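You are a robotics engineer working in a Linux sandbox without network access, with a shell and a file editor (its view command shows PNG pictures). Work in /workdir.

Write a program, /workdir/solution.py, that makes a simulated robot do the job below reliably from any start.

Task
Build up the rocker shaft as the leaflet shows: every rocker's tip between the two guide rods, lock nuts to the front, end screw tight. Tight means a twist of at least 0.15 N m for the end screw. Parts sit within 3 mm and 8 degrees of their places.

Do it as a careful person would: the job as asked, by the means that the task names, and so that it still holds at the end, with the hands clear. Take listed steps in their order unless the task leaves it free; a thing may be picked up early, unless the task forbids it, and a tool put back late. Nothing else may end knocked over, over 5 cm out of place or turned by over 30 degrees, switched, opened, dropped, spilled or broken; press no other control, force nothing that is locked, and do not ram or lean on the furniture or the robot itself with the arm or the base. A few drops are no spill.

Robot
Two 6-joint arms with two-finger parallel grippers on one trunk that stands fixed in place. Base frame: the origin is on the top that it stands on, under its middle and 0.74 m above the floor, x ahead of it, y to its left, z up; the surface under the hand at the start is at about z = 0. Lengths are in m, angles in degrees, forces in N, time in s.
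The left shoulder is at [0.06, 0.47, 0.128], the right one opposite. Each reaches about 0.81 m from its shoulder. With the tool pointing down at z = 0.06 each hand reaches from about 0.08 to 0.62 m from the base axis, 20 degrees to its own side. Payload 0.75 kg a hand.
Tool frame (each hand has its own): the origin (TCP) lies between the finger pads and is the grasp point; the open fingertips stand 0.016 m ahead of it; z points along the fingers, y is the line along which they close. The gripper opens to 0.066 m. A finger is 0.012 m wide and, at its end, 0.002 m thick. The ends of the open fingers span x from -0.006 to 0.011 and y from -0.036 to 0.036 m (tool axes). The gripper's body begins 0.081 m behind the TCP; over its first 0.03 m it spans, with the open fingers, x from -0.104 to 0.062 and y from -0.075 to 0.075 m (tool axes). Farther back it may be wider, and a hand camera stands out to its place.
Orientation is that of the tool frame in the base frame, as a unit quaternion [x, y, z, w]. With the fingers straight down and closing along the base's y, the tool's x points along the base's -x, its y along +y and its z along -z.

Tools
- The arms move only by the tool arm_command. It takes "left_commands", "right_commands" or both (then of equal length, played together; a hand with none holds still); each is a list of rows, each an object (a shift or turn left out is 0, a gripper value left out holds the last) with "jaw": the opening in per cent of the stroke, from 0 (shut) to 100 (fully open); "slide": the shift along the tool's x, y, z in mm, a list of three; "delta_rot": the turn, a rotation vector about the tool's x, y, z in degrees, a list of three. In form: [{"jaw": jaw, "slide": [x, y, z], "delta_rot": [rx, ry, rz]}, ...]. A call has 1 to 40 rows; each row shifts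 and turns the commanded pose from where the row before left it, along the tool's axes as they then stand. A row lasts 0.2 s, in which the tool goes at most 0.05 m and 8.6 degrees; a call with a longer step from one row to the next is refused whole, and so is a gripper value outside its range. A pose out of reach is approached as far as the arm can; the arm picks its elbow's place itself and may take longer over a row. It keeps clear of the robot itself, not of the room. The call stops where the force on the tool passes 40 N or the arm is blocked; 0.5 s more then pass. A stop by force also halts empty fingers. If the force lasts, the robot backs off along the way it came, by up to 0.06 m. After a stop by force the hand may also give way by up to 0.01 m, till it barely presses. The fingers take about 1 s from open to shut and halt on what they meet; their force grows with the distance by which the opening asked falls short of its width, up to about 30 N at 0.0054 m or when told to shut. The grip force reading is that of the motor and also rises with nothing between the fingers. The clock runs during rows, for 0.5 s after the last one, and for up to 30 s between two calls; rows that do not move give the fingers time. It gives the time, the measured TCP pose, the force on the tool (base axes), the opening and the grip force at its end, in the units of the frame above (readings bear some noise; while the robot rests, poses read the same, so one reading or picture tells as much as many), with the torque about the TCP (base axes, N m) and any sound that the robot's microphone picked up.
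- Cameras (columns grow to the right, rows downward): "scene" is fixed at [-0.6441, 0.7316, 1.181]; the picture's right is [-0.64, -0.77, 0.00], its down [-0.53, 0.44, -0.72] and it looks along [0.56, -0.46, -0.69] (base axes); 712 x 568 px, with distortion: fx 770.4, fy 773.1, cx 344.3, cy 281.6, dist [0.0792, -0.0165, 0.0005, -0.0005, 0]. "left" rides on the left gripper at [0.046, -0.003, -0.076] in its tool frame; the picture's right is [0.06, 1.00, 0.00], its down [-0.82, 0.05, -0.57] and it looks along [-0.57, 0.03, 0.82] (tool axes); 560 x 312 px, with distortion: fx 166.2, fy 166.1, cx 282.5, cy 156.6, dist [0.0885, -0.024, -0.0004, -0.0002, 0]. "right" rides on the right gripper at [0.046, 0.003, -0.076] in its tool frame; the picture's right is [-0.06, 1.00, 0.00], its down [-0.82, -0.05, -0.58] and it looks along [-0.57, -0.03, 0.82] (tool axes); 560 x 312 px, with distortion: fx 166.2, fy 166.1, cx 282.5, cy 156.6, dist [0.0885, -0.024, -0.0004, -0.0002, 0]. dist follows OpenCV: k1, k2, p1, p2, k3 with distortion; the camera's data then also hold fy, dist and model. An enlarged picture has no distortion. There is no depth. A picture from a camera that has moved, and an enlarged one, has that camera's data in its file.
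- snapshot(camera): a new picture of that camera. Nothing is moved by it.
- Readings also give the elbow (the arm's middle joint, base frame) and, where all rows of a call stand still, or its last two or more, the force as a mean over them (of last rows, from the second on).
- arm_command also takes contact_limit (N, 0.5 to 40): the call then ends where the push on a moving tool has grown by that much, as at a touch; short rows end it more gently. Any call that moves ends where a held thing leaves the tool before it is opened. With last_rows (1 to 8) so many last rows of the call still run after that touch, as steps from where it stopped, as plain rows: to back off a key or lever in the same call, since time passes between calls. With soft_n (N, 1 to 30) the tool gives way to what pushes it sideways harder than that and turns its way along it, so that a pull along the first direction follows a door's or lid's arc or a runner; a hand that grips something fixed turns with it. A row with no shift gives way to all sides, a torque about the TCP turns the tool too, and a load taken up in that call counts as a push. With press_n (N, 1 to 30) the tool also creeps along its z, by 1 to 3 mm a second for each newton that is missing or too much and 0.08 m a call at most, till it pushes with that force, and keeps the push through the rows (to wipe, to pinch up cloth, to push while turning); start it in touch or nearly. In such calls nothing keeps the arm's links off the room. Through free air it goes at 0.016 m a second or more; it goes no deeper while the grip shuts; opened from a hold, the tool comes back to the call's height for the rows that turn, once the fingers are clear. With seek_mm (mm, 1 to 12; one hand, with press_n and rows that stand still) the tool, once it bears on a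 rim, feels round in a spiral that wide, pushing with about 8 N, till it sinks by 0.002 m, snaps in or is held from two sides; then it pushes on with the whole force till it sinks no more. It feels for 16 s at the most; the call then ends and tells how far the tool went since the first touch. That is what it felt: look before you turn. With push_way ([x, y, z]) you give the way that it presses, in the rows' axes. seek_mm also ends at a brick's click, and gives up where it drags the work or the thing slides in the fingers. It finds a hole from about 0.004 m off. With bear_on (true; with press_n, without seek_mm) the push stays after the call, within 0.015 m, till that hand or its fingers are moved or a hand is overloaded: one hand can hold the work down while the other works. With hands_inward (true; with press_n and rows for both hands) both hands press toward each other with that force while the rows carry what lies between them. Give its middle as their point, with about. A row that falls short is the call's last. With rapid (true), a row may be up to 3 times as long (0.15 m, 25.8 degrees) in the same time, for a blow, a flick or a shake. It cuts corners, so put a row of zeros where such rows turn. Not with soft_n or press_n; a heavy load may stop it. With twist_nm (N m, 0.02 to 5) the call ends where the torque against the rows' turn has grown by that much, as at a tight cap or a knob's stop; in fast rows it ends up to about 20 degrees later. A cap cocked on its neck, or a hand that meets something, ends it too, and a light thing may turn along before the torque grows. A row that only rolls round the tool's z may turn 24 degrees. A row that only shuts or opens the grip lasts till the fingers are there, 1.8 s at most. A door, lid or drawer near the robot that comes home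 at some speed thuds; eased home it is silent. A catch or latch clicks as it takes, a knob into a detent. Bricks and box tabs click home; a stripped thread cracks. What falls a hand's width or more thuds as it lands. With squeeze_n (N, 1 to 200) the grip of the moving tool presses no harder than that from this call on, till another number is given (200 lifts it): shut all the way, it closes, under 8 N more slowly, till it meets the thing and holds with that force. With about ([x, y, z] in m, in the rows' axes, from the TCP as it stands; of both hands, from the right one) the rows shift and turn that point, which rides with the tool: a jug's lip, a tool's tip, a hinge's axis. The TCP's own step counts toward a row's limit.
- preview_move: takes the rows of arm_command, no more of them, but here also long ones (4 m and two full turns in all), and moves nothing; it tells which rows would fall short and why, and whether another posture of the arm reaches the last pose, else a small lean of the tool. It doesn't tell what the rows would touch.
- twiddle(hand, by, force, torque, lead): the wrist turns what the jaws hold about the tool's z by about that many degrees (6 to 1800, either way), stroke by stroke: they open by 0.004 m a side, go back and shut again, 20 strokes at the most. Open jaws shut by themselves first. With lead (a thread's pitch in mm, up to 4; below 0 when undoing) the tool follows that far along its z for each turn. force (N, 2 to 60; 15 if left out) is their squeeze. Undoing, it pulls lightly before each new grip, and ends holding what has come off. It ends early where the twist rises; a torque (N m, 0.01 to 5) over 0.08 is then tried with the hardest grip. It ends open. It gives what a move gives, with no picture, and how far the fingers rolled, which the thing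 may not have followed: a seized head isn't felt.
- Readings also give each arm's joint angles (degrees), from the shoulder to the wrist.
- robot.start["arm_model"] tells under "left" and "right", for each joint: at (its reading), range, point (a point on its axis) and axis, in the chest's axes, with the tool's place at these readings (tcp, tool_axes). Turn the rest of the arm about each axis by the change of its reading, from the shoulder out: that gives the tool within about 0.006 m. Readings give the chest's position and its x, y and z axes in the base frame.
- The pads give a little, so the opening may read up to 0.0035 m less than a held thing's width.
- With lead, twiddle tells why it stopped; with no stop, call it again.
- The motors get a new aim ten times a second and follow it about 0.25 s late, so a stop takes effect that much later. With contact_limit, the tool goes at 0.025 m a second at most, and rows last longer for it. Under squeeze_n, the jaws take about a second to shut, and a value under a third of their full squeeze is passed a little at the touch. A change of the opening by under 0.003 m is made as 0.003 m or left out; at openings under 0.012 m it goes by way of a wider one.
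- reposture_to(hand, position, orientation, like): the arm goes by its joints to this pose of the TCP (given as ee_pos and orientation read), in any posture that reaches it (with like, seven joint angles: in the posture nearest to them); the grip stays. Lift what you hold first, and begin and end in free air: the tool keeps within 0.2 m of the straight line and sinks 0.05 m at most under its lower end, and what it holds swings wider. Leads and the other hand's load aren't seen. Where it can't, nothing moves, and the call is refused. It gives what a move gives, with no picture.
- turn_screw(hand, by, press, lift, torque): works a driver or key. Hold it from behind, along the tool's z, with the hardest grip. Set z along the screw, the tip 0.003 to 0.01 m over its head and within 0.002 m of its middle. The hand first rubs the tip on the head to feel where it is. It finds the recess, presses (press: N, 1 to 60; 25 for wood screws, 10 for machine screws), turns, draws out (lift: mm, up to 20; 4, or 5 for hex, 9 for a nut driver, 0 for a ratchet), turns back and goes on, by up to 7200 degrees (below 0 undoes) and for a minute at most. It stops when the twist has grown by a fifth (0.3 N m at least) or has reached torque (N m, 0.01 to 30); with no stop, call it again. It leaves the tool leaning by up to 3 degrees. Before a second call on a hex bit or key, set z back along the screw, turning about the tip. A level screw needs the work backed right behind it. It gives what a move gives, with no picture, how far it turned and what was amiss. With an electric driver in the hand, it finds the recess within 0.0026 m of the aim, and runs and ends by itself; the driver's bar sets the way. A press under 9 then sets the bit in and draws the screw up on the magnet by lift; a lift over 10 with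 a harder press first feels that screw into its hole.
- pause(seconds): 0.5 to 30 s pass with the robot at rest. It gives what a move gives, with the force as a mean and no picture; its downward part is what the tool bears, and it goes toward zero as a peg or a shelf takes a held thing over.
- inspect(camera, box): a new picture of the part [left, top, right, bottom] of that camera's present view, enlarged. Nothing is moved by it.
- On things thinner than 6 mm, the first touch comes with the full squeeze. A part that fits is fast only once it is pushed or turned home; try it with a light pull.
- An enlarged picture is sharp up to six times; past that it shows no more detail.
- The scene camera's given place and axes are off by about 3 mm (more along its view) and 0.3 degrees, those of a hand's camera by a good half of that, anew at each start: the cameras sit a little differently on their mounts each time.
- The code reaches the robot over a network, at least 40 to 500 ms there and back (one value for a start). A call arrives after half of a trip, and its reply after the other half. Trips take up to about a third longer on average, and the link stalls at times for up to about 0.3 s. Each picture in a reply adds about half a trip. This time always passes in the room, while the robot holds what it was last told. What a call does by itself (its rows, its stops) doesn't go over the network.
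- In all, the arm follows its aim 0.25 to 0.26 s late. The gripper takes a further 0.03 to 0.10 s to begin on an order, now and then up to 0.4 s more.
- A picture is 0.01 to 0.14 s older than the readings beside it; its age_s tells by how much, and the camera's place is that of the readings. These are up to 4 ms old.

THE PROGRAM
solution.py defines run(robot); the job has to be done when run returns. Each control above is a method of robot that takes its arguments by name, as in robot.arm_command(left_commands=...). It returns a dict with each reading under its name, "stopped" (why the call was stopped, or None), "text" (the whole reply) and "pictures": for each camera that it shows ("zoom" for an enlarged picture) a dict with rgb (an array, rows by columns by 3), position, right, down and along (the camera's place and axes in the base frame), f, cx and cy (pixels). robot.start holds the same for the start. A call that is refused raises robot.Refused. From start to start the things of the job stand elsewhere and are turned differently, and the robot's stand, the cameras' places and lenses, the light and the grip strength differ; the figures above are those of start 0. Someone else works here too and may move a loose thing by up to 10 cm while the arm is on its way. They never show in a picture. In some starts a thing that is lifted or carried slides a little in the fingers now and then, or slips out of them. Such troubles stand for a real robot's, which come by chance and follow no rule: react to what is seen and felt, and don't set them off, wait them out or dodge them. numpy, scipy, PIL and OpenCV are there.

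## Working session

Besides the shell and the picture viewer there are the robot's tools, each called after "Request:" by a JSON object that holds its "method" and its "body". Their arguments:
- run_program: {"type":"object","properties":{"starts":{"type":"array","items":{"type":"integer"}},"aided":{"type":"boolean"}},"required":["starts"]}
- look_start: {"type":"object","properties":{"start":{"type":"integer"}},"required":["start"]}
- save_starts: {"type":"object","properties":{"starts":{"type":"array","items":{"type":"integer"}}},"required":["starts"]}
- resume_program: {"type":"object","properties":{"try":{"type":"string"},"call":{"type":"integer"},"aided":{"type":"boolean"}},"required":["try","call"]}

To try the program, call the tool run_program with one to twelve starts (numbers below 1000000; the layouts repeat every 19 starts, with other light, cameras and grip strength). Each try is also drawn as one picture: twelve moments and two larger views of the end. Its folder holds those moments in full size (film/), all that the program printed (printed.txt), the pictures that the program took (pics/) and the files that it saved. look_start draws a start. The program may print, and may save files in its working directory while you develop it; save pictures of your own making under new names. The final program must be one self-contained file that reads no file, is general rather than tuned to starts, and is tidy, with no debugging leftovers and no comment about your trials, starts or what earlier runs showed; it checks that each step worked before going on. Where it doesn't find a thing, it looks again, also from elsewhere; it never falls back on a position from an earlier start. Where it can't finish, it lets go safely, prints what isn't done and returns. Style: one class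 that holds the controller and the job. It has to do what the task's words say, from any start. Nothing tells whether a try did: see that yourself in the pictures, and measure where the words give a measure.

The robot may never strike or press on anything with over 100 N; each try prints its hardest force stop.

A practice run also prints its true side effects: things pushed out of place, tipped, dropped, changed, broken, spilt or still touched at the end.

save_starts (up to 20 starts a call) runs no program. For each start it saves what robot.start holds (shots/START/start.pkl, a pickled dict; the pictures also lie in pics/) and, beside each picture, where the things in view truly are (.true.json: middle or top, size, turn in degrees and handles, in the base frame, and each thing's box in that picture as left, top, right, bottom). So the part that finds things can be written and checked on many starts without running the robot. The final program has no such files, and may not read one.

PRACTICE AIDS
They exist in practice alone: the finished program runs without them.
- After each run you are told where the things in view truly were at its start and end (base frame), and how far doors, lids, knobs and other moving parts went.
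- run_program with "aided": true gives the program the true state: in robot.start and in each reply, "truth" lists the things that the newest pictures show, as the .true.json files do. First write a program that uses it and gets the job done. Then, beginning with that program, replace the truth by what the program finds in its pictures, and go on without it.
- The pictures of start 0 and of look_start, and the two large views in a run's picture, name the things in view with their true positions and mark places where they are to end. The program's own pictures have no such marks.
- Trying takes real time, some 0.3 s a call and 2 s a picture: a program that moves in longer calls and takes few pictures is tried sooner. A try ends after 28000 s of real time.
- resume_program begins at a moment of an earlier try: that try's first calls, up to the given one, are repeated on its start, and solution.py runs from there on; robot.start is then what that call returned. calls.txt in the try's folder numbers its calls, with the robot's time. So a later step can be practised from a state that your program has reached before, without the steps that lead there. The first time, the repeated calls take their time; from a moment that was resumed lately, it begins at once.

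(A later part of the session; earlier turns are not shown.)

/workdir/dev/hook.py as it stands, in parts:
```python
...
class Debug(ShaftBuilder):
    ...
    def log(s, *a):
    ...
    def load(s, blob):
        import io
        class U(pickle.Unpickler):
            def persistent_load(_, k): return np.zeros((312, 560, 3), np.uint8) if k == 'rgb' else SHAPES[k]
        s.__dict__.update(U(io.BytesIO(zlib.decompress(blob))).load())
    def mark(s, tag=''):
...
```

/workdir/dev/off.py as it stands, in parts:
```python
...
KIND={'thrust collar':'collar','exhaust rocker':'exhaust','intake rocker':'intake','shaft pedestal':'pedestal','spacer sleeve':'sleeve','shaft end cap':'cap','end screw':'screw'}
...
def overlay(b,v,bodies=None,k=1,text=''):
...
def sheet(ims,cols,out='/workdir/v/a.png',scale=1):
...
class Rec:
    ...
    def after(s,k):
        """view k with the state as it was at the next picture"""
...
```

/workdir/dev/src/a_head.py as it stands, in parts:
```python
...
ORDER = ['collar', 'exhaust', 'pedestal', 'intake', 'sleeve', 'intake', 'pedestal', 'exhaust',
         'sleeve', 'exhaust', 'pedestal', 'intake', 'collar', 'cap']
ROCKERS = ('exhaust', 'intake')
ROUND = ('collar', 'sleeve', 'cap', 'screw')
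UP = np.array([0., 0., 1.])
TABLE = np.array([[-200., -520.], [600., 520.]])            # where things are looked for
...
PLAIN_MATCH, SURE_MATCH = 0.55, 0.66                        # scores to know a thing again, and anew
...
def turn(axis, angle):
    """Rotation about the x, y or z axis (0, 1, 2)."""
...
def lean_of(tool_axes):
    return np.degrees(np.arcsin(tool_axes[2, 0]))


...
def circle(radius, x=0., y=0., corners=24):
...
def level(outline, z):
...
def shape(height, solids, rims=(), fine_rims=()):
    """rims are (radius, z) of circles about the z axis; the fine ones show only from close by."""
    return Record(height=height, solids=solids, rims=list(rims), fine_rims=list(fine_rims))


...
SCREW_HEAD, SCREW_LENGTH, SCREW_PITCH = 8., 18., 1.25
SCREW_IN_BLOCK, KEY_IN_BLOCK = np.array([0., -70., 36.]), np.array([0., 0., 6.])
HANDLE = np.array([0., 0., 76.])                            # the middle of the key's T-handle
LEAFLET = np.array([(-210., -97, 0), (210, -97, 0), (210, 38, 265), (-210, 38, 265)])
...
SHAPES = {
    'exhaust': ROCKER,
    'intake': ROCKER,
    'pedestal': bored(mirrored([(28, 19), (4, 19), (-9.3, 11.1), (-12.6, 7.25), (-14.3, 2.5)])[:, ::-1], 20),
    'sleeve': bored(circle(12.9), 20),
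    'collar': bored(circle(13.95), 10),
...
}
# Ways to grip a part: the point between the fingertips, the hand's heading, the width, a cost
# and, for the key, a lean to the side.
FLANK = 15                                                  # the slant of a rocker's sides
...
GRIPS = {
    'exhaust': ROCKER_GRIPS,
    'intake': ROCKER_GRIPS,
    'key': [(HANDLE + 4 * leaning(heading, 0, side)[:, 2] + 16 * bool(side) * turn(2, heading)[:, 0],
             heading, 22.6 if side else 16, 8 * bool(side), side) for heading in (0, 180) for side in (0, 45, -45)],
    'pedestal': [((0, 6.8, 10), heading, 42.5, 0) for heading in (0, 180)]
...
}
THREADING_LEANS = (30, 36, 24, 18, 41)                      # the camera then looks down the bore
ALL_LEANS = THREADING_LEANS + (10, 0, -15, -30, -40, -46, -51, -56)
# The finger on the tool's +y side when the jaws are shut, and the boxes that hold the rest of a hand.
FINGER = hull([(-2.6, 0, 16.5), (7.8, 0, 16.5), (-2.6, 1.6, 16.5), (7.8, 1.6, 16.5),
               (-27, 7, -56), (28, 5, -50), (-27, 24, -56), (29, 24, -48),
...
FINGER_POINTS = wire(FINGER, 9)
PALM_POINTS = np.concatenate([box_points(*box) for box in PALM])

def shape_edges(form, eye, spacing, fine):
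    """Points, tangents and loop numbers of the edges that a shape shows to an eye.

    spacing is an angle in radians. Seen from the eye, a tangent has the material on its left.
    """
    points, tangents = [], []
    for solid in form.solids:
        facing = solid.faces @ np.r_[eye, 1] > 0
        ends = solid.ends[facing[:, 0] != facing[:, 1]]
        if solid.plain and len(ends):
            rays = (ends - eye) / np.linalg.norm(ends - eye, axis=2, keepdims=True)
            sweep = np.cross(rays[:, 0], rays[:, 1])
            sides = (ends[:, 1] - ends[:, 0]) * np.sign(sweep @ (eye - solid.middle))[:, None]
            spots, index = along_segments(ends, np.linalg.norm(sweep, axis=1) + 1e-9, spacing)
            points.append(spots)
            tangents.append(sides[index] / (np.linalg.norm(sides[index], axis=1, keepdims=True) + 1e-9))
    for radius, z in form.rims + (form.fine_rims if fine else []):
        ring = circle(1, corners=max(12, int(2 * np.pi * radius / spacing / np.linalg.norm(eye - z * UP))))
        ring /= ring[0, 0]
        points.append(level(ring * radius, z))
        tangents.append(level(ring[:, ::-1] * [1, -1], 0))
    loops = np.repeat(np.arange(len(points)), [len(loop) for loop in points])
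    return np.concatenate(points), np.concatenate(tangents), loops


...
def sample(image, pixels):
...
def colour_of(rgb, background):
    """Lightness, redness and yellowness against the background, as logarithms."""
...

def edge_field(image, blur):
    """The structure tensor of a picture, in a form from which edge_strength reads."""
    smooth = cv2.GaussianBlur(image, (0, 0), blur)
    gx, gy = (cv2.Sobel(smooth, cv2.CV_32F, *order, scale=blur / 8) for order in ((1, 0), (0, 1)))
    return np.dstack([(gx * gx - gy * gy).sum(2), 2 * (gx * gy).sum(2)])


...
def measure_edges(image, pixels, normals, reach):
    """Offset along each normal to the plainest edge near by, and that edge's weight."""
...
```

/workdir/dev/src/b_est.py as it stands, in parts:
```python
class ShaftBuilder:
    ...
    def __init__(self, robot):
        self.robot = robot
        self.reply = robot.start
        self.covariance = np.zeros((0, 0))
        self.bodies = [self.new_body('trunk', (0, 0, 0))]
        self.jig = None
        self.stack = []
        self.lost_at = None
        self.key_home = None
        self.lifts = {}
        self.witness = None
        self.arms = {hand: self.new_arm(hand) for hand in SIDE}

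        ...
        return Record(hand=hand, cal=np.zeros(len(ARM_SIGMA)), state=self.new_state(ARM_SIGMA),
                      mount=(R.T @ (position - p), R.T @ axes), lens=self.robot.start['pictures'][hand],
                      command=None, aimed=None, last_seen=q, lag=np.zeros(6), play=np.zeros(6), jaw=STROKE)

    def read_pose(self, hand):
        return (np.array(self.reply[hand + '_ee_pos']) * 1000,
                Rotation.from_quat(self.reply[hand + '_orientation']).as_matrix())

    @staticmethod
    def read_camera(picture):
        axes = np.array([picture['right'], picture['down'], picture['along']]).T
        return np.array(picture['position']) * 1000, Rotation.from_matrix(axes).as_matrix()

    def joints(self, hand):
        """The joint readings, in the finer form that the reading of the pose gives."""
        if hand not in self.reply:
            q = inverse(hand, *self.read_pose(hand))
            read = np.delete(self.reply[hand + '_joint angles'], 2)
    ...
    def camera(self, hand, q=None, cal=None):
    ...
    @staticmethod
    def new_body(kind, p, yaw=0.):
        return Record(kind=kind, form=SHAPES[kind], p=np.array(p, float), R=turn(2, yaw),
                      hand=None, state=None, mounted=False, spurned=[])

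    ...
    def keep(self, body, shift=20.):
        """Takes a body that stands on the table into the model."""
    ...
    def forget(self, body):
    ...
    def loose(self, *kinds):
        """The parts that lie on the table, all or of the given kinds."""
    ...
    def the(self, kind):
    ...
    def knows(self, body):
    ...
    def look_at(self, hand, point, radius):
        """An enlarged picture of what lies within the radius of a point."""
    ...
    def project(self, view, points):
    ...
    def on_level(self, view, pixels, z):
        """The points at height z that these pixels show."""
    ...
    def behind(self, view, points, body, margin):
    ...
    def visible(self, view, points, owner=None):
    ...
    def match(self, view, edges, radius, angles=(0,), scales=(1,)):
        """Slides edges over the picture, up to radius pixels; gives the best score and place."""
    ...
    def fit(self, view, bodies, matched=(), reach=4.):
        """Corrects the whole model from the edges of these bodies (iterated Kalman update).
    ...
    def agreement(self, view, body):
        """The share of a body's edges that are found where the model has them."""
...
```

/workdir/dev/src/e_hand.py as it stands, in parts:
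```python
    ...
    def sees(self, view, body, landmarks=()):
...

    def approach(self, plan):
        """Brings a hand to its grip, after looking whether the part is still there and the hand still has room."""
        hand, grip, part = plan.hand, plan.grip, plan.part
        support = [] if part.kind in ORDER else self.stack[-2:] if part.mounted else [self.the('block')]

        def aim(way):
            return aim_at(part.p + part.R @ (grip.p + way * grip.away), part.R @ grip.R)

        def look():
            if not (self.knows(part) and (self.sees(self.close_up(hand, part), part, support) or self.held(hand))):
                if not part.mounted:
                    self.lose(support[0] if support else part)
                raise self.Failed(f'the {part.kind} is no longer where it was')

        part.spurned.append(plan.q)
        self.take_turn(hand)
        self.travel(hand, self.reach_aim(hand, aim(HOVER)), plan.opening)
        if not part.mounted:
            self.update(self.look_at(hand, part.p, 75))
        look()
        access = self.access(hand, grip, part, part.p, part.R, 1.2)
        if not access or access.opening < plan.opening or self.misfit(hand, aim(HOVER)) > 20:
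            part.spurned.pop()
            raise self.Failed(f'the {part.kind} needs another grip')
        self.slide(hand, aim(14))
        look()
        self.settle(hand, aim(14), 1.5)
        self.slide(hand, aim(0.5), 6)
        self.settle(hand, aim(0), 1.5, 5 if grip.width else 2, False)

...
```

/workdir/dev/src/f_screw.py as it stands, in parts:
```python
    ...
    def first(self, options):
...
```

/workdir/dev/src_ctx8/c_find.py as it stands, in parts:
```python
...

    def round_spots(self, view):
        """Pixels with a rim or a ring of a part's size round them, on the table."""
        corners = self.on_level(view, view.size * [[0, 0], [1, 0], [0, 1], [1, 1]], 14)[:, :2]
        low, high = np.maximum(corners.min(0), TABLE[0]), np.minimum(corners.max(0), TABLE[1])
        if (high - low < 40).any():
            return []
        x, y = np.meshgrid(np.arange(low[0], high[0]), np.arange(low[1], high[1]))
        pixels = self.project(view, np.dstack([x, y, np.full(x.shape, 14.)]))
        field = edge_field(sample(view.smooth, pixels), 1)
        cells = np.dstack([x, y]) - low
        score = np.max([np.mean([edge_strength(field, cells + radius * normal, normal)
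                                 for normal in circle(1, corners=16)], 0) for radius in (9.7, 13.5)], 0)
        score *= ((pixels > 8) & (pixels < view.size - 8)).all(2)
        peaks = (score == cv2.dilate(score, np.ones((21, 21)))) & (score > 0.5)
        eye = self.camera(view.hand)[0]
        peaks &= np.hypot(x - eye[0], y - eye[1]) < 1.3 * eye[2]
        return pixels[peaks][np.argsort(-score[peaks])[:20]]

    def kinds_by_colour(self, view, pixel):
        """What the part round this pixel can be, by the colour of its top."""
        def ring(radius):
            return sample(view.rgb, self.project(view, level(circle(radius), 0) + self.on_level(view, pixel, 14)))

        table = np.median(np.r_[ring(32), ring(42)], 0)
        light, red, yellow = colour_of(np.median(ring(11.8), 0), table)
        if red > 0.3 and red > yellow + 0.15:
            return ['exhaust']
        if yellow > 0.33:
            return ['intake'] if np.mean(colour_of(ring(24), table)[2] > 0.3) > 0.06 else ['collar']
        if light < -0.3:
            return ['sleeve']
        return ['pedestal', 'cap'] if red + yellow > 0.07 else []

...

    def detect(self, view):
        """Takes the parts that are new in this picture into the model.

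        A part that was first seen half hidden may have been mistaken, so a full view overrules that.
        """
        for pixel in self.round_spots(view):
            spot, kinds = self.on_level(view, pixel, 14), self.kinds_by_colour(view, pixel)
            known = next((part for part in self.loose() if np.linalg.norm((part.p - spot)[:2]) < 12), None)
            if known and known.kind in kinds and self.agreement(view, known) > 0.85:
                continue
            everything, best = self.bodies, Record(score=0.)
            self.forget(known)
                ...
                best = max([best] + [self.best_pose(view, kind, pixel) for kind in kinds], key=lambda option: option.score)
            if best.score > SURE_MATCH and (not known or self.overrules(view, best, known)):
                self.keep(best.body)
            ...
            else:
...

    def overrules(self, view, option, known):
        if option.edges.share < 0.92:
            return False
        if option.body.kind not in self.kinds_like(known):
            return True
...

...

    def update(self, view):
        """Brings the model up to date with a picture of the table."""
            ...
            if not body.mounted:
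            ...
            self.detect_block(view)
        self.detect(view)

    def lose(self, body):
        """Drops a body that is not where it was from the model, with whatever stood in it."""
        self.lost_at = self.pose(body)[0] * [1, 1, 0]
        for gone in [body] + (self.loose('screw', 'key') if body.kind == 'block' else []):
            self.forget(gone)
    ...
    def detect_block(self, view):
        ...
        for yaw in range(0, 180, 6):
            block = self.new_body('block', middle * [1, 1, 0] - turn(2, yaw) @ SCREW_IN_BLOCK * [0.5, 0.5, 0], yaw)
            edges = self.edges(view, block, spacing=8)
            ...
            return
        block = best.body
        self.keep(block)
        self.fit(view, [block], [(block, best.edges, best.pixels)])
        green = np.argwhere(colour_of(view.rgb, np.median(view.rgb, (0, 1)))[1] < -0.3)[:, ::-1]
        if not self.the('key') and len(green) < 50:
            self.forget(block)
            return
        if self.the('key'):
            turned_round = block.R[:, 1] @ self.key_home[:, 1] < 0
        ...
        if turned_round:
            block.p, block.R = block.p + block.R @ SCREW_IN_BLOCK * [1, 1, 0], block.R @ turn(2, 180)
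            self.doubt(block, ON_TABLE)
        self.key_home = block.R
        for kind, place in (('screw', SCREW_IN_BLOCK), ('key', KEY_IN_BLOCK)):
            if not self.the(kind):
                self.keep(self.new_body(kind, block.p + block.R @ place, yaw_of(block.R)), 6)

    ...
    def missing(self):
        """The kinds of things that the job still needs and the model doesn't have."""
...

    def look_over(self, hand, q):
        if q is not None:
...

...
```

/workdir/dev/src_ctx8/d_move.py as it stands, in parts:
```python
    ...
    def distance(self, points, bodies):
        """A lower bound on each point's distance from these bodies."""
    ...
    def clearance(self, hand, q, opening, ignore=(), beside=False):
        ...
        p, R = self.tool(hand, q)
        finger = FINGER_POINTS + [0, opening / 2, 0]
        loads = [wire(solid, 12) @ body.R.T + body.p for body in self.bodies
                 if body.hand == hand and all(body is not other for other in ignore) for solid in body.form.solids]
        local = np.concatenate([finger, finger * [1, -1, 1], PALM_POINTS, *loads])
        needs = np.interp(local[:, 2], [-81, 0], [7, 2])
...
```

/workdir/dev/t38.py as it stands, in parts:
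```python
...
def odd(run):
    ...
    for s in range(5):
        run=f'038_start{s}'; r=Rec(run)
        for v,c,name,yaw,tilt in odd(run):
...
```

View /workdir/v/a.png

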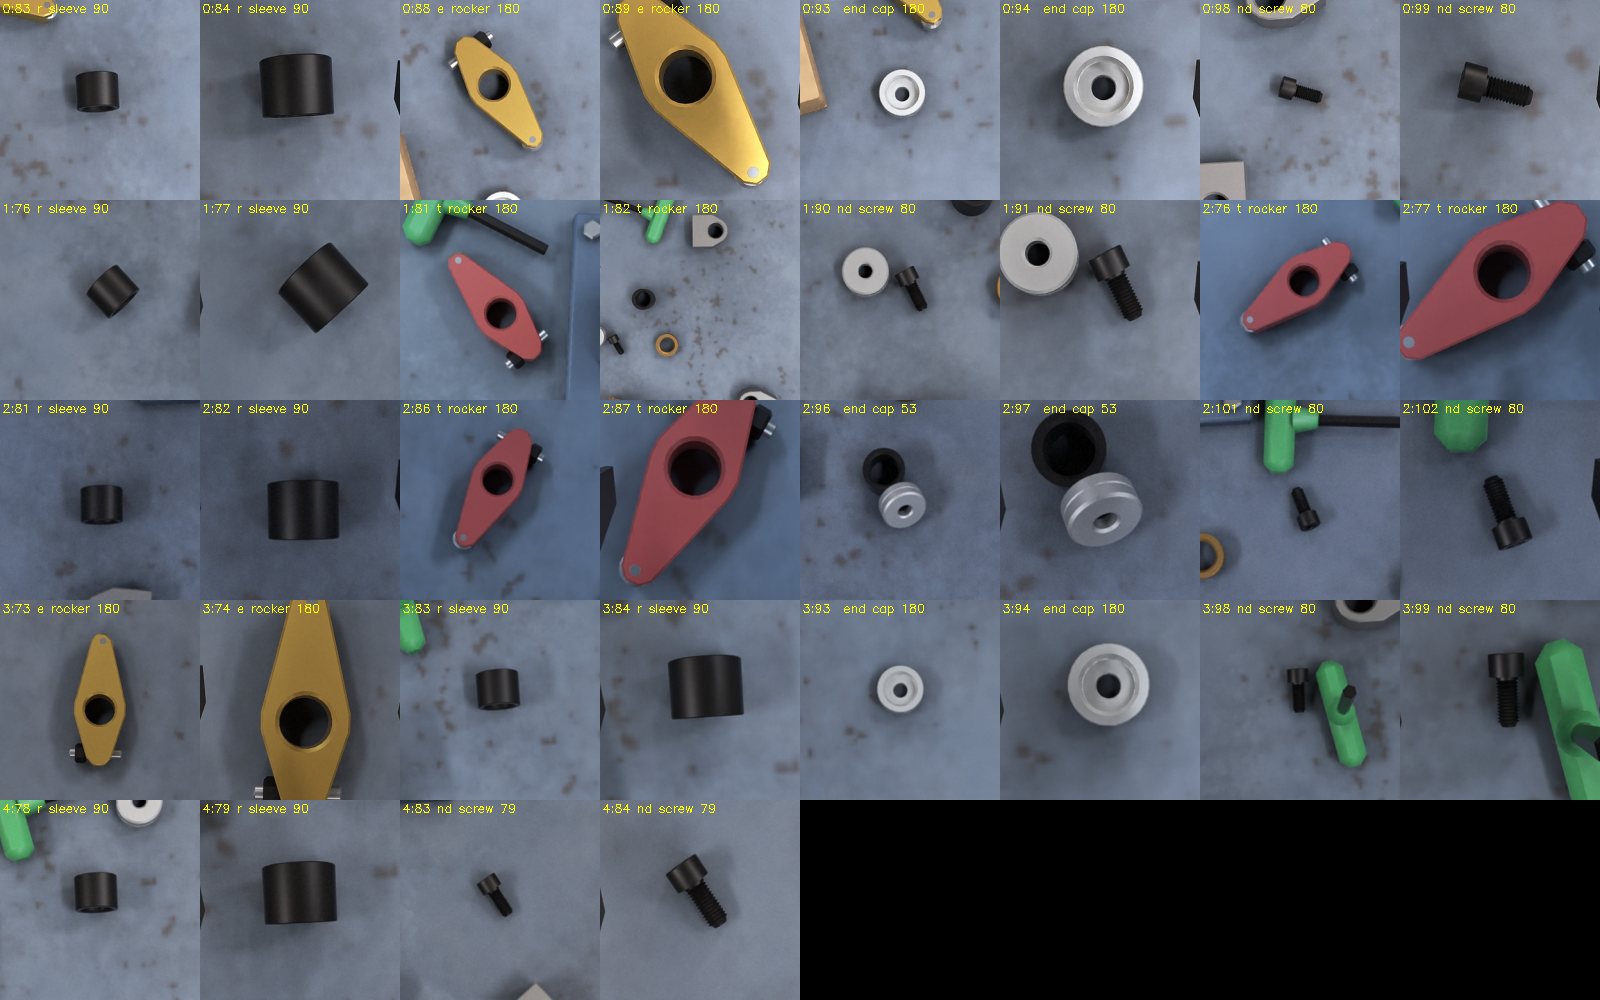

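```bash
cd /workdir/dev; cp -r src src_ctx10a; cat > ed.py <<'EOF'
def sub(path, old, new, count=1):
    path = '/workdir/dev/' + path
    s = open(path).read()
    assert s.count(old) >= 1, (path, old)
    if count == 1: assert s.count(old) == 1, (path, old, s.count(old))
    open(path, 'w').write(s.replace(old, new))
def between(path, start, end, new):
    path = '/workdir/dev/' + path
    s = open(path).read()
    assert s.count(start) == 1, (path, start, s.count(start))
    a = s.index(start); b = s.index(end, a + len(start)) if end else len(s)
    open(path, 'w').write(s[:a] + new + s[b:])
EOF
python3 - <<'EOF'
from ed import *
H='src/a_head.py'
sub(H, '''    return np.degrees(np.arcsin(tool_axes[2, 0]))''', '''    return np.degrees(np.arctan2(tool_axes[2, 0], -tool_axes[2, 2]))''')
sub(H, '''SCREW_IN_BLOCK, KEY_IN_BLOCK = np.array([0., -70., 36.]), np.array([0., 0., 6.])
''', '''IN_BLOCK = {'screw': np.array([0., -70., 36.]), 'key': np.array([0., 0., 6.])}
''')
sub(H, '''    return Record(height=height, solids=solids, rims=list(rims), fine_rims=list(fine_rims))''',
'''    return Record(height=height, solids=solids, rims=list(rims), fine_rims=list(fine_rims),
                  corners=np.concatenate([solid.corners for solid in solids]))''')
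sub(H, '''}
# Ways to grip a part''', '''}
TINTS = {'exhaust': 'red', 'intake': 'yellow', 'collar': 'yellow', 'sleeve': 'dark', 'screw': 'dark',
         'pedestal': 'grey', 'cap': 'grey', 'key': 'green'}

# Ways to grip a part''')
sub(H, '''THREADING_LEANS = (30''', '''

def lying(kind, R, point, width):
    """A way to lie after a fall: turned by R, with a grip at that point that closes along y."""
    return Record(R=R, height=-(SHAPES[kind].corners @ R[2]).min(),
                  grips=[(R @ point - 4 * UP, heading, width, 0) for heading in (0, 180)])


STANDING = {kind: Record(R=np.eye(3), height=0., grips=grips) for kind, grips in GRIPS.items()}
LYING = {kind: [lying(kind, *way) for way in ways] for kind, ways in {
    **{kind: [(turn(0, angle), (0, 0, 8), 16) for angle in (90, -90)] for kind in ROCKERS},
    'pedestal': [(turn(1, 90), (0, 6.8, 10), 42.5), (turn(1, 90) @ turn(2, -90), (0, 12, 10), 38)],
    'sleeve': [(turn(1, 90), (0, 0, 10), 26)],
    'collar': [(turn(1, 90), (0, 0, 5), 28)],
    'cap': [(turn(1, 90), (0, 0, 5.5), 28)],
    'screw': [(turn(1, angle), (0, 0, 4.5), 13) for angle in (80, 180)],
    'key': [(turn(1, angle) @ turn(2, 90), (0, 0, 38), 6) for angle in (86, 180)],
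}.items()}
THREADING_LEANS = (30''')
sub(H, '''(10, 0, -15, -30, -40, -46, -51, -56)
''', '''(10, 0, -15, -30, -40, -46, -51, -56)

''')
sub(H, '''

def shape_edges(''', '''

def hand_points(opening):
    """Points all over a hand, in tool axes."""
    finger = FINGER_POINTS + [0, opening / 2, 0]
    return np.concatenate([finger, finger * [1, -1, 1], PALM_POINTS])


def shape_edges(''')
sub(H, '''

def edge_field(''', '''

def tint_of(rgb, background):
    light, red, yellow = colour_of(rgb, background)
    return np.select([red < -0.3, (red > 0.3) & (red > yellow + 0.15), yellow > 0.33, light < -0.3, red + yellow > 0.07],
                     ['green', 'red', 'yellow', 'dark', 'grey'], '')


def edge_field(''')

B='src/b_est.py'
sub(B, '''        self.lost_at = None
''', '''        self.lost_at = None
        self.fallen = set()
''')
sub(B, '''    def new_body(kind, p, yaw=0.):
        return Record(kind=kind, form=SHAPES[kind], p=np.array(p, float), R=turn(2, yaw),
                      hand=None, state=None, mounted=False, spurned=[])''', '''    def new_body(kind, p, yaw=0., lies=None):
        """A body that stands, or lies in one of the LYING ways. One that is upside down counts as standing, but toppled."""
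        return Record(kind=kind, form=SHAPES[kind], p=np.array(p, float), R=turn(2, yaw) @ lies.R if lies else turn(2, yaw),
                      lies=lies, toppled=bool(lies), hand=None, state=None, mounted=False, spurned=[])''')

D='src/d_move.py'
sub(D, '''        finger = FINGER_POINTS + [0, opening / 2, 0]
''', '')
sub(D, '''np.concatenate([finger, finger * [1, -1, 1], PALM_POINTS, *loads])''', '''np.concatenate([hand_points(opening), *loads])''')

C='src/c_find.py'
between(C, '''    def round_spots(self, view):''', '''        field = edge_field(sample''', '''    def table_in(self, view, step):
        """A grid of points at about the height of the parts' tops, over as much of the table as a picture shows."""
        corners = self.on_level(view, view.size * [[0, 0], [1, 0], [0, 1], [1, 1]], 14)[:, :2]
        low = np.maximum(corners.min(0), TABLE[0])
        high = np.maximum(np.minimum(corners.max(0), TABLE[1]), low + 20)
        return np.dstack(np.meshgrid(np.arange(low[0], high[0], step), np.arange(low[1], high[1], step), 14.))

    def round_spots(self, view):
        """Pixels with a rim or a ring of a part's size round them, on the table."""
        grid = self.table_in(view, 1)
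        pixels = self.project(view, grid)
''')
sub(C, '''        cells = np.dstack([x, y]) - low
''', '''        cells = (grid - grid[0, 0])[..., :2]
''')
sub(C, '''np.hypot(x - eye[0], y - eye[1]) < 1.3 * eye[2]''', '''np.linalg.norm((grid - eye)[..., :2], axis=2) < 1.3 * eye[2]''')
between(C, '''        light, red, yellow = colour_of(np.median(ring(11.8), 0), table)''', '''    def detect(self, view):''', '''        tint = tint_of(np.median(ring(11.8), 0), table)
        if tint == 'yellow':
            return ['intake'] if np.mean(colour_of(ring(24), table)[2] > 0.3) > 0.06 else ['collar']
        return [kind for kind in dict.fromkeys(ORDER) if TINTS[kind] == tint]

    def best_pose(self, view, kind, pixel, radius=6., z=0., lies=None):
        """The best match for a thing that has its origin at height z and its top within the radius of the pixel's place."""
        best, alike = Record(score=0.), kind in ROUND and not lies
        for yaw in (0,) if alike else range(0, 360, 12):
            body = self.new_body(kind, z * UP, yaw, lies)
            top = body.R[:, 2] * (body.form.height - 8 * bool(lies))
            body.p = self.on_level(view, pixel, z + top[2]) - top
            spacing = max(4, 3 * view.focal / np.linalg.norm(body.p - self.camera(view.hand)[0]))
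            edges = self.edges(view, body, spacing=spacing)
            if edges.share > 0.65:
                score, pixels = self.match(view, edges, radius / edges.pixel, (0,) if alike else (-4, 0, 4))
                if score > best.score:
                    best = Record(score=score, body=body, edges=edges, pixels=pixels)
        return best

    def adopt(self, view, option):
        """Takes a match into the model, unless it is a part that fell and it can't be told which side is up."""
        body = option.body
        self.keep(body)
        self.fit(view, [body], [(body, option.edges, option.pixels)])
        if body.kind in self.fallen and body.kind in (*ROCKERS, 'cap') and not body.lies:
            body.toppled = self.upside_down(self.look_at(view.hand, body.p + 8 * UP, 45), body)
        if body.toppled is None:
            self.forget(body)
        return self.knows(body)

    def upside_down(self, view, part):
        """Goes by the side of a rocker's dark nut, or by the recess under the cap; None if that is hidden."""
        if part.kind == 'cap':
            marks = level(circle(9.3), part.form.height)
        else:
            marks = np.array(list(product((-27.5, -24.5, -21.5), (-12.5, -11.5, 11.5, 12.5), [13.5])))
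        if not (self.sees(view, part) and self.visible(view, part.p + marks @ part.R.T, part).all()):
            return None
        pixels = self.project(view, part.p + marks @ part.R.T)
        if part.kind == 'cap':
            spokes = pixels - pixels.mean(0)
            lengths = np.linalg.norm(spokes, axis=1, keepdims=True)
            self.dbg = np.median(measure_edges(view.smooth, pixels, spokes / lengths, lengths.mean() / 8)[1])
            return bool(self.dbg > 0.1)
        self.dbg = np.log(sample(view.rgb, pixels).mean(1) + 4) @ np.sign(marks[:, 1]) / 6
        return bool(self.dbg < 0)

''')
between(C, '''            if best.score > SURE_MATCH and (not known''', '''    def overrules''', '''            if not (best.score > SURE_MATCH and (not known or self.overrules(view, best, known)) and self.adopt(view, best)):
                self.bodies = everything

''')
sub(C, '''        if option.body.kind not in self.kinds_like(known):''', '''        if option.body.kind != known.kind and not {option.body.kind, known.kind} == {'pedestal', 'cap'}:''')
between(C, '''    @staticmethod
    def kinds_like(part):''', '''    def update(''', '''    def patches(self, view, kind):
        """The middles of patches in the colour of this kind that no known body accounts for, the largest first."""
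        grid = self.table_in(view, 2)
        pixels = self.project(view, grid)
        free = ((pixels > 0) & (pixels < view.size - 1)).all(2)
        rgb = sample(view.rgb, pixels)
        free &= tint_of(rgb, np.median(view.rgb, (0, 1))) == TINTS[kind]
        for body in view.limbs + [body for body in self.bodies if body.kind != 'block']:
            if free.any():
                free[free] = ~self.behind(view, grid[free], body, 3)
        solid = cv2.morphologyEx(free.astype(np.uint8), cv2.MORPH_OPEN, np.ones((3, 3)))
        count, labels = cv2.connectedComponents(solid)
        found = sorted((grid[labels == label] for label in range(1, count)), key=len, reverse=True)
        return [points.mean(0) for points in found if 25 < len(points) < 600][:3]

    def detect_fallen(self, view, kind):
        """Looks for a thing that fell, in all the ways that it may lie on the table, the jig's plate or the block."""
        for spot in self.patches(view, kind):
            close = self.look_at(view.hand, spot, 30 + SHAPES[kind].solids[0].size + SHAPES[kind].height / 2)
            fixtures, pixel = [self.jig, *self.loose('block')], self.project(close, spot)
            floor = max(z for z in (0, 10, 35.5)
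                        if not z or self.distance(self.on_level(close, [pixel], z + 8) - 9 * UP, fixtures)[0] < 0)
            ways = [(floor + lies.height, lies) for lies in LYING[kind]]
            if kind in ORDER or floor > 30:
                ways.append((floor if kind in ORDER else IN_BLOCK[kind][2], None))
            best = max((self.best_pose(close, kind, pixel, 14, *way) for way in ways), key=lambda option: option.score)
            self.dbg2 = best.score
            if best.score > SURE_MATCH and self.adopt(close, best):
                return

''')
sub(C, '''        self.detect(view)

    def lose''', '''        self.detect(view)
        for kind in self.missing():
            if kind in self.fallen:
                self.detect_fallen(view, kind)

    def lose''')
sub(C, '''turn(2, yaw) @ SCREW_IN_BLOCK''', '''turn(2, yaw) @ IN_BLOCK['screw']''')
sub(C, '''block.R @ SCREW_IN_BLOCK''', '''block.R @ IN_BLOCK['screw']''')
sub(C, '''        for kind, place in (('screw', SCREW_IN_BLOCK), ('key', KEY_IN_BLOCK)):
            if not self.the(kind):''', '''        for kind, place in IN_BLOCK.items():
            if not self.the(kind) and kind not in self.fallen:''')
sub(C, '''        if not self.the('key') and len(green) < 50:
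            self.forget(block)
            return
        if self.the('key'):''', '''        in_use = self.the('key') or 'key' in self.fallen
        if not in_use and len(green) < 50:
            self.forget(block)
            return
        if in_use:''')
sub('src/f_screw.py', 'KEY_IN_BLOCK', "IN_BLOCK['key']", 2)
sub('hook.py', '''        s.__dict__.update(U(io.BytesIO(zlib.decompress(blob))).load())''', '''        s.__dict__.update(U(io.BytesIO(zlib.decompress(blob))).load()); s.__dict__.setdefault('fallen', set())
        for x in s.bodies: x.__dict__.setdefault('lies', None); x.__dict__.setdefault('toppled', False)''')
EOF
cat > t39.py <<'EOF'
from t38 import *
ims=[]
for s in range(5):
    run=f'038_start{s}'; r=Rec(run)
    for v,c,name,yaw,tilt in odd(run):
        kind=KIND[name]
        b,view=r.view(v); b.verbose=False; b.log=lambda *a:None
        b.fallen={kind}|({'key'} if kind=='screw' else set())
        b.bodies=[x for x in b.bodies if not (x.kind in ORDER and np.linalg.norm((x.p-c)[:2])<25)]
        n0=[id(x) for x in b.bodies]; zoom=r.view(v+3,b)[1]; b.dbg=b.dbg2=None
        b.look_at=lambda hand,p,rad,z=zoom,b=b,view=view: z if np.linalg.norm((p-c)[:2])<30 else view
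        t=time.time(); pat=[np.round(p-c)[:2] for p in b.patches(view,kind)]
        b.update(view)
        new=[x for x in b.bodies if id(x) not in n0]
        print(s,v,name[-12:],tilt,'patches',pat,'->',[(x.kind,np.round(x.p+x.R[:,2]*x.form.height/2-c).tolist(),'lies' if x.lies else x.toppled,round(b.agreement(zoom,x),2)) for x in new if np.linalg.norm((x.p-c)[:2])<45 or x.toppled],b.dbg and round(b.dbg,2),b.dbg2 and round(b.dbg2,2),'%.1fs'%(time.time()-t))
        if tilt: im=overlay(b,zoom); h,w=im.shape[:2]; ims.append(cv2.resize(im[:,w//2-h//2:w//2+h//2],(220,220),interpolation=cv2.INTER_AREA))
sheet(ims,7)
EOF
python3 t39.py 2>&1 | sed 's/array//g; s/np.float64//g'
```

```text
0 75 aft pedestal 0.0 patches [([ 1., 11.])] -> [('pedestal', [0.0, -3.0, -0.0], False, (0.91))] None None 0.6s
0 80 pacer sleeve 90.0 patches [([-9.,  6.]), ([-201.,   37.]), ([-221.,   46.])] -> [('sleeve', [-0.0, 6.0, -3.0], False, (0.58))] None None 0.5s
0 85 ntake rocker 180.0 patches [([-2.,  5.])] -> [('intake', [1.0, 9.0, -0.0], True, (0.82))] -0.96 None 1.0s
0 90 haft end cap 180.0 patches [([1., 3.])] -> [('cap', [1.0, 3.0, -0.0], True, (0.78))] 0.87 None 0.5s
0 95 end screw 80.0 patches [([  -6., -136.]), ([ -72., -174.]), ([-5.,  2.])] -> [('screw', [-84.0, -170.0, -1.0], 'lies', 0.0), ('key', [-84.0, -175.0, 1.0], 'lies', 0.0)] None 0.85 2.7s
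1 73 pacer sleeve 90.0 patches [([70., -1.]), ([5., 4.]), ([ -12., -160.])] -> [('sleeve', [6.0, 6.0, -3.0], False, (0.51))] None None 0.3s
1 78 haust rocker 180.0 patches [([1., 6.])] -> [('exhaust', [-1.0, 9.0, 0.0], True, (0.91))] -1.18 None 0.9s
1 82 aft pedestal 0.0 patches [([0., 7.]), ([-139., -117.])] -> [('pedestal', [12.0, 5.0, -0.0], False, (0.74))] None None 0.9s
1 87 end screw 80.0 patches [([-27., -86.]), ([-91., -84.]), ([2., 6.])] -> [('cap', [-20.0, 17.0, 0.0], False, (0.95)), ('screw', [5.0, 12.0, 3.0], 'lies', (0.71))] None 0.73 1.9s
2 73 haust rocker 180.0 patches [([ 1., -7.])] -> [('exhaust', [-2.0, -10.0, 0.0], True, (0.95))] -1.61 None 0.7s
2 78 pacer sleeve 90.0 patches [([ 4., -4.]), ([  14., -188.]), ([  48., -184.])] -> [('sleeve', [1.0, -2.0, -3.0], False, (0.58))] None None 0.4s
2 83 haust rocker 180.0 patches [([ 3., -7.])] -> [('exhaust', [2.0, -10.0, -0.0], True, (0.86))] -1.35 None 0.5s
2 88 aft pedestal 0.0 patches [([ 8., -4.])] -> [('pedestal', [-7.0, -5.0, -0.0], False, (0.3))] None None 0.6s
2 93 haft end cap 53.0 patches [([-0., -3.]), ([160.,  32.])] -> [('cap', [1.0, -2.0, -8.0], True, (0.79)), ('sleeve', [-9.0, 18.0, -4.0], False, (0.92))] 0.83 None 0.7s
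2 98 end screw 80.0 patches [([ 69., -50.]), ([ 2., -8.]), ([-107., -191.])] -> [('screw', [4.0, -13.0, 3.0], 'lies', (0.95))] None 0.4 2.6s
3 70 ntake rocker 180.0 patches [([-1.,  3.])] -> [('intake', [-1.0, 8.0, -0.0], True, (1.0))] -1.08 None 0.5s
3 75 aft pedestal 0.0 patches [([-8.,  4.])] -> [('pedestal', [8.0, 3.0, -0.0], False, (0.72))] None None 0.9s
3 80 pacer sleeve 90.0 patches [([-3.,  5.]), ([-69., -40.]), ([-120.,  -78.])] -> [('sleeve', [-1.0, 8.0, -3.0], False, (0.47))] None None 0.5s
3 85 haust rocker 0.0 patches [([2., 5.]), ([-149.,  171.])] -> [('exhaust', [2.0, 9.0, -0.0], False, (0.64))] 1.25 0.85 2.0s
3 90 haft end cap 180.0 patches [([1., 6.])] -> [('cap', [1.0, 6.0, -0.0], True, (0.75))] 0.76 None 0.5s
3 95 end screw 80.0 patches [([-55., -86.]), ([ 78., -68.]), ([3., 1.])] -> [('screw', [1.0, 13.0, 3.0], 'lies', (0.87)), ('key', [26.0, -12.0, 37.0], 'lies', (0.87))] None 0.72 4.4s
4 70 aft pedestal 0.0 patches [([-6., 10.])] -> [('pedestal', [3.0, -3.0, -0.0], False, (0.75))] None None 0.6s
4 75 pacer sleeve 90.0 patches [([-4.,  3.]), ([-95., -45.]), ([-35.,  39.])] -> [('sleeve', [-2.0, 6.0, -3.0], False, (0.62))] None None 0.2s
4 80 end screw 79.0 patches [([ -29., -192.]), ([ 125., -187.]), ([-3.,  2.])] -> [('screw', [-6.0, 9.0, 3.0], 'lies', (0.69)), ('key', [111.0, -127.0, 1.0], 'lies', 0.0)] None 0.81 2.8s
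```

```bash
cd /workdir/dev; python3 - <<'EOF'
from ed import *
C='src/c_find.py'
between(C, '''    def adopt(self, view, option):''', '''    def upside_down''', '''    def adopt(self, view, option):
        self.keep(option.body)
        self.fit(view, [option.body], [(option.body, option.edges, option.pixels)])

    def examine(self, hand, kind, spot):
        """Takes a thing that fell into the model if a closer look tells how it lies there.

        It may lie on the table, the jig's plate or the block, or have dropped back into its hole.
        """
        view = self.look_at(hand, spot, 25 + SHAPES[kind].solids[0].size + SHAPES[kind].height / 2)
        fixtures, pixel = [self.jig, *self.loose('block')], self.project(view, spot)
        floor = max(z for z in (0, 10, 35.5)
                    if not z or self.distance(self.on_level(view, [pixel], z + 8) - 9 * UP, fixtures)[0] < 0)
        ways = [(floor + lies.height, lies) for lies in LYING[kind]]
        if kind in ORDER or floor > 30:
            ways.append((floor if kind in ORDER else IN_BLOCK[kind][2], None))
        best = max((self.best_pose(view, kind, pixel, 14, *way) for way in ways), key=lambda option: option.score)
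        self.dbg2 = [round(float(self.best_pose(view, kind, pixel, 14, *way).score), 2) for way in ways]
        if best.score < SURE_MATCH:
            return False
        self.adopt(view, best)
        if kind in (*ROCKERS, 'cap') and not best.body.lies:
            best.body.toppled = self.upside_down(view, best.body)
        if best.body.toppled is None:
            self.forget(best.body)
        return self.knows(best.body)

''')
sub(C, '''        if not (self.sees(view, part) and self.visible(view, part.p + marks @ part.R.T, part).all()):''', '''        if not self.visible(view, part.p + marks @ part.R.T, part).all():''')
sub(C, '''            if not (best.score > SURE_MATCH and (not known or self.overrules(view, best, known)) and self.adopt(view, best)):
                self.bodies = everything
''', '''            if best.score < SURE_MATCH or known and not self.overrules(view, best, known):
                self.bodies = everything
            elif best.body.kind not in self.fallen:
                self.adopt(view, best)
            elif not self.examine(view.hand, best.body.kind, spot):
                self.bodies = everything
''')
between(C, '''    def detect_fallen(self, view, kind):''', '''    def update(''', '')
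sub(C, '''            if kind in self.fallen:
                self.detect_fallen(view, kind)
''', '''            for spot in self.patches(view, kind) if kind in self.fallen else ():
                if self.examine(view.hand, kind, spot):
                    break
''')
sub(C, '''        block = best.body
        self.keep(block)
        self.fit(view, [block], [(block, best.edges, best.pixels)])
''', '''        block = best.body
        self.adopt(view, best)
''')
EOF
sed -i 's/b.dbg2 and round(b.dbg2,2)/b.dbg2/' t39.py; python3 t39.py 2>&1 | sed 's/array//g; s/np.float64//g; s/patches.*->//'
cat > t40.py <<'EOF'
# face check on upright parts in ordinary survey/approach views
from off import *
import random
out={'cap':[], 'r':[]}
for s in (30,31,33,34,35,36,19,20):
    r=Rec(f'037_start{s}')
    for k,sh in enumerate(r.shots):
        if sh['where'].startswith('approach') or (sh['where'].startswith('look_over') and k>12):
            b,v=r.after(k)
            for x in b.loose('cap','exhaust','intake'):
                e=b.edges(v,x)
                if e.share>0.65 and b.agreement(v,x)>0.6:
                    res=b.upside_down(v,x)
                    if res is not None: out['cap' if x.kind=='cap' else 'r'].append((round(float(b.dbg),2),round(e.pixel,2),s,k))
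print(len(out['cap']),sorted(out['cap'])[-8:]); print(len(out['r']),sorted(out['r'])[:8])
EOF
python3 t40.py | sed 's/np.float64//g'
```

```text
0 75 aft pedestal 0.0  [('pedestal', [0.0, -3.0, -0.0], False, (0.91))] None [0.44, 0.5, 0.84] 5.5s
0 80 pacer sleeve 90.0  [('sleeve', [0.0, 3.0, -0.0], 'lies', (0.85))] None [0.68, 0.48] 1.3s
0 85 ntake rocker 180.0  [('intake', [1.0, 9.0, -0.0], True, (0.82))] -0.96 [0.42, 0.42, 0.91] 7.0s
0 90 haft end cap 180.0  [('cap', [1.0, 3.0, -1.0], True, (0.79))] 0.88 [0.58, 0.86] 1.5s
0 95 end screw 80.0  [('screw', [-84.0, -170.0, -1.0], 'lies', 0.0), ('key', [-84.0, -175.0, 1.0], 'lies', 0.0)] None [0.85, 0.58] 4.0s
1 73 pacer sleeve 90.0  [('sleeve', [7.0, 4.0, -0.0], 'lies', (0.88))] None [0.74, 0.52] 1.0s
1 78 haust rocker 180.0  [('exhaust', [-1.0, 9.0, 0.0], True, (0.88))] -1.34 [0.37, 0.38, 0.85] 6.7s
1 82 aft pedestal 0.0  [('pedestal', [12.0, 5.0, -0.0], False, (0.87))] None [0.5, 0.56, 0.75] 5.6s
1 87 end screw 80.0  [('cap', [-20.0, 17.0, 0.0], False, (0.95)), ('screw', [5.0, 12.0, 3.0], 'lies', (0.71))] None [0.73, 0.7] 3.0s
2 73 haust rocker 180.0  [('exhaust', [-2.0, -10.0, 0.0], True, (0.95))] -1.64 [0.48, 0.47, 0.89] 6.5s
2 78 pacer sleeve 90.0  [('sleeve', [1.0, -4.0, -0.0], 'lies', (0.88))] None [0.7, 0.5] 1.2s
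2 83 haust rocker 180.0  [('exhaust', [2.0, -10.0, -0.0], True, (0.8))] -1.39 [0.39, 0.4, 0.87] 6.3s
2 88 aft pedestal 0.0  [('pedestal', [-8.0, -6.0, -0.0], False, (0.92))] None [0.51, 0.54, 0.79] 5.4s
2 93 haft end cap 53.0  [('cap', [1.0, -2.0, -8.0], True, (0.79)), ('sleeve', [-9.0, 18.0, -4.0], False, (0.92))] 0.9 [0.68, 0.78] 1.6s
2 98 end screw 80.0  [('screw', [4.0, -13.0, 3.0], 'lies', (0.95))] None [0.4, 0.34] 3.8s
3 70 ntake rocker 180.0  [('intake', [-2.0, 8.0, -0.0], True, (1.0))] -1.13 [0.41, 0.38, 0.94] 6.3s
3 75 aft pedestal 0.0  [('pedestal', [8.0, 3.0, -0.0], False, (0.89))] None [0.51, 0.58, 0.75] 5.6s
3 80 pacer sleeve 90.0  [('sleeve', [-1.0, 5.0, -0.0], 'lies', (0.85))] None [0.72, 0.49] 1.3s
3 85 haust rocker 0.0  [('exhaust', [2.0, 11.0, 0.0], False, (0.99))] 1.8 [0.62, 0.57, 0.86] 9.2s
3 90 haft end cap 180.0  [('cap', [1.0, 6.0, -0.0], True, (0.75))] 0.76 [0.56, 0.9] 1.4s
3 95 end screw 80.0  [('screw', [1.0, 13.0, 3.0], 'lies', (0.87)), ('key', [26.0, -12.0, 37.0], 'lies', (0.87))] None [0.39, 0.72] 8.0s
4 70 aft pedestal 0.0  [('pedestal', [3.0, -3.0, -0.0], False, (0.83))] None [0.44, 0.49, 0.75] 5.5s
4 75 pacer sleeve 90.0  [('sleeve', [-2.0, 4.0, -0.0], 'lies', (0.84))] None [0.72, 0.5] 1.0s
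4 80 end screw 79.0  [('screw', [-6.0, 9.0, 3.0], 'lies', (0.69)), ('key', [111.0, -127.0, 1.0], 'lies', 0.0)] None [0.81, 0.62] 4.7s
35 [(0.02, (0.71), 33, 23), (0.02, (0.78), 35, 150), (0.02, (0.8), 33, 18), (0.02, (0.8), 35, 16), (0.03, (0.44), 19, 179), (0.03, (0.71), 33, 24), (0.04, (0.44), 33, 71), (0.1, (0.44), 33, 173)]
94 [(-0.16, (0.69), 33, 14), (-0.1, (0.7), 19, 14), (-0.06, (0.73), 34, 14), (0.18, (0.4), 19, 92), (0.19, (0.73), 19, 139), (0.28, (0.71), 19, 14), (0.29, (0.41), 19, 36), (0.33, (0.74), 33, 14)]
```

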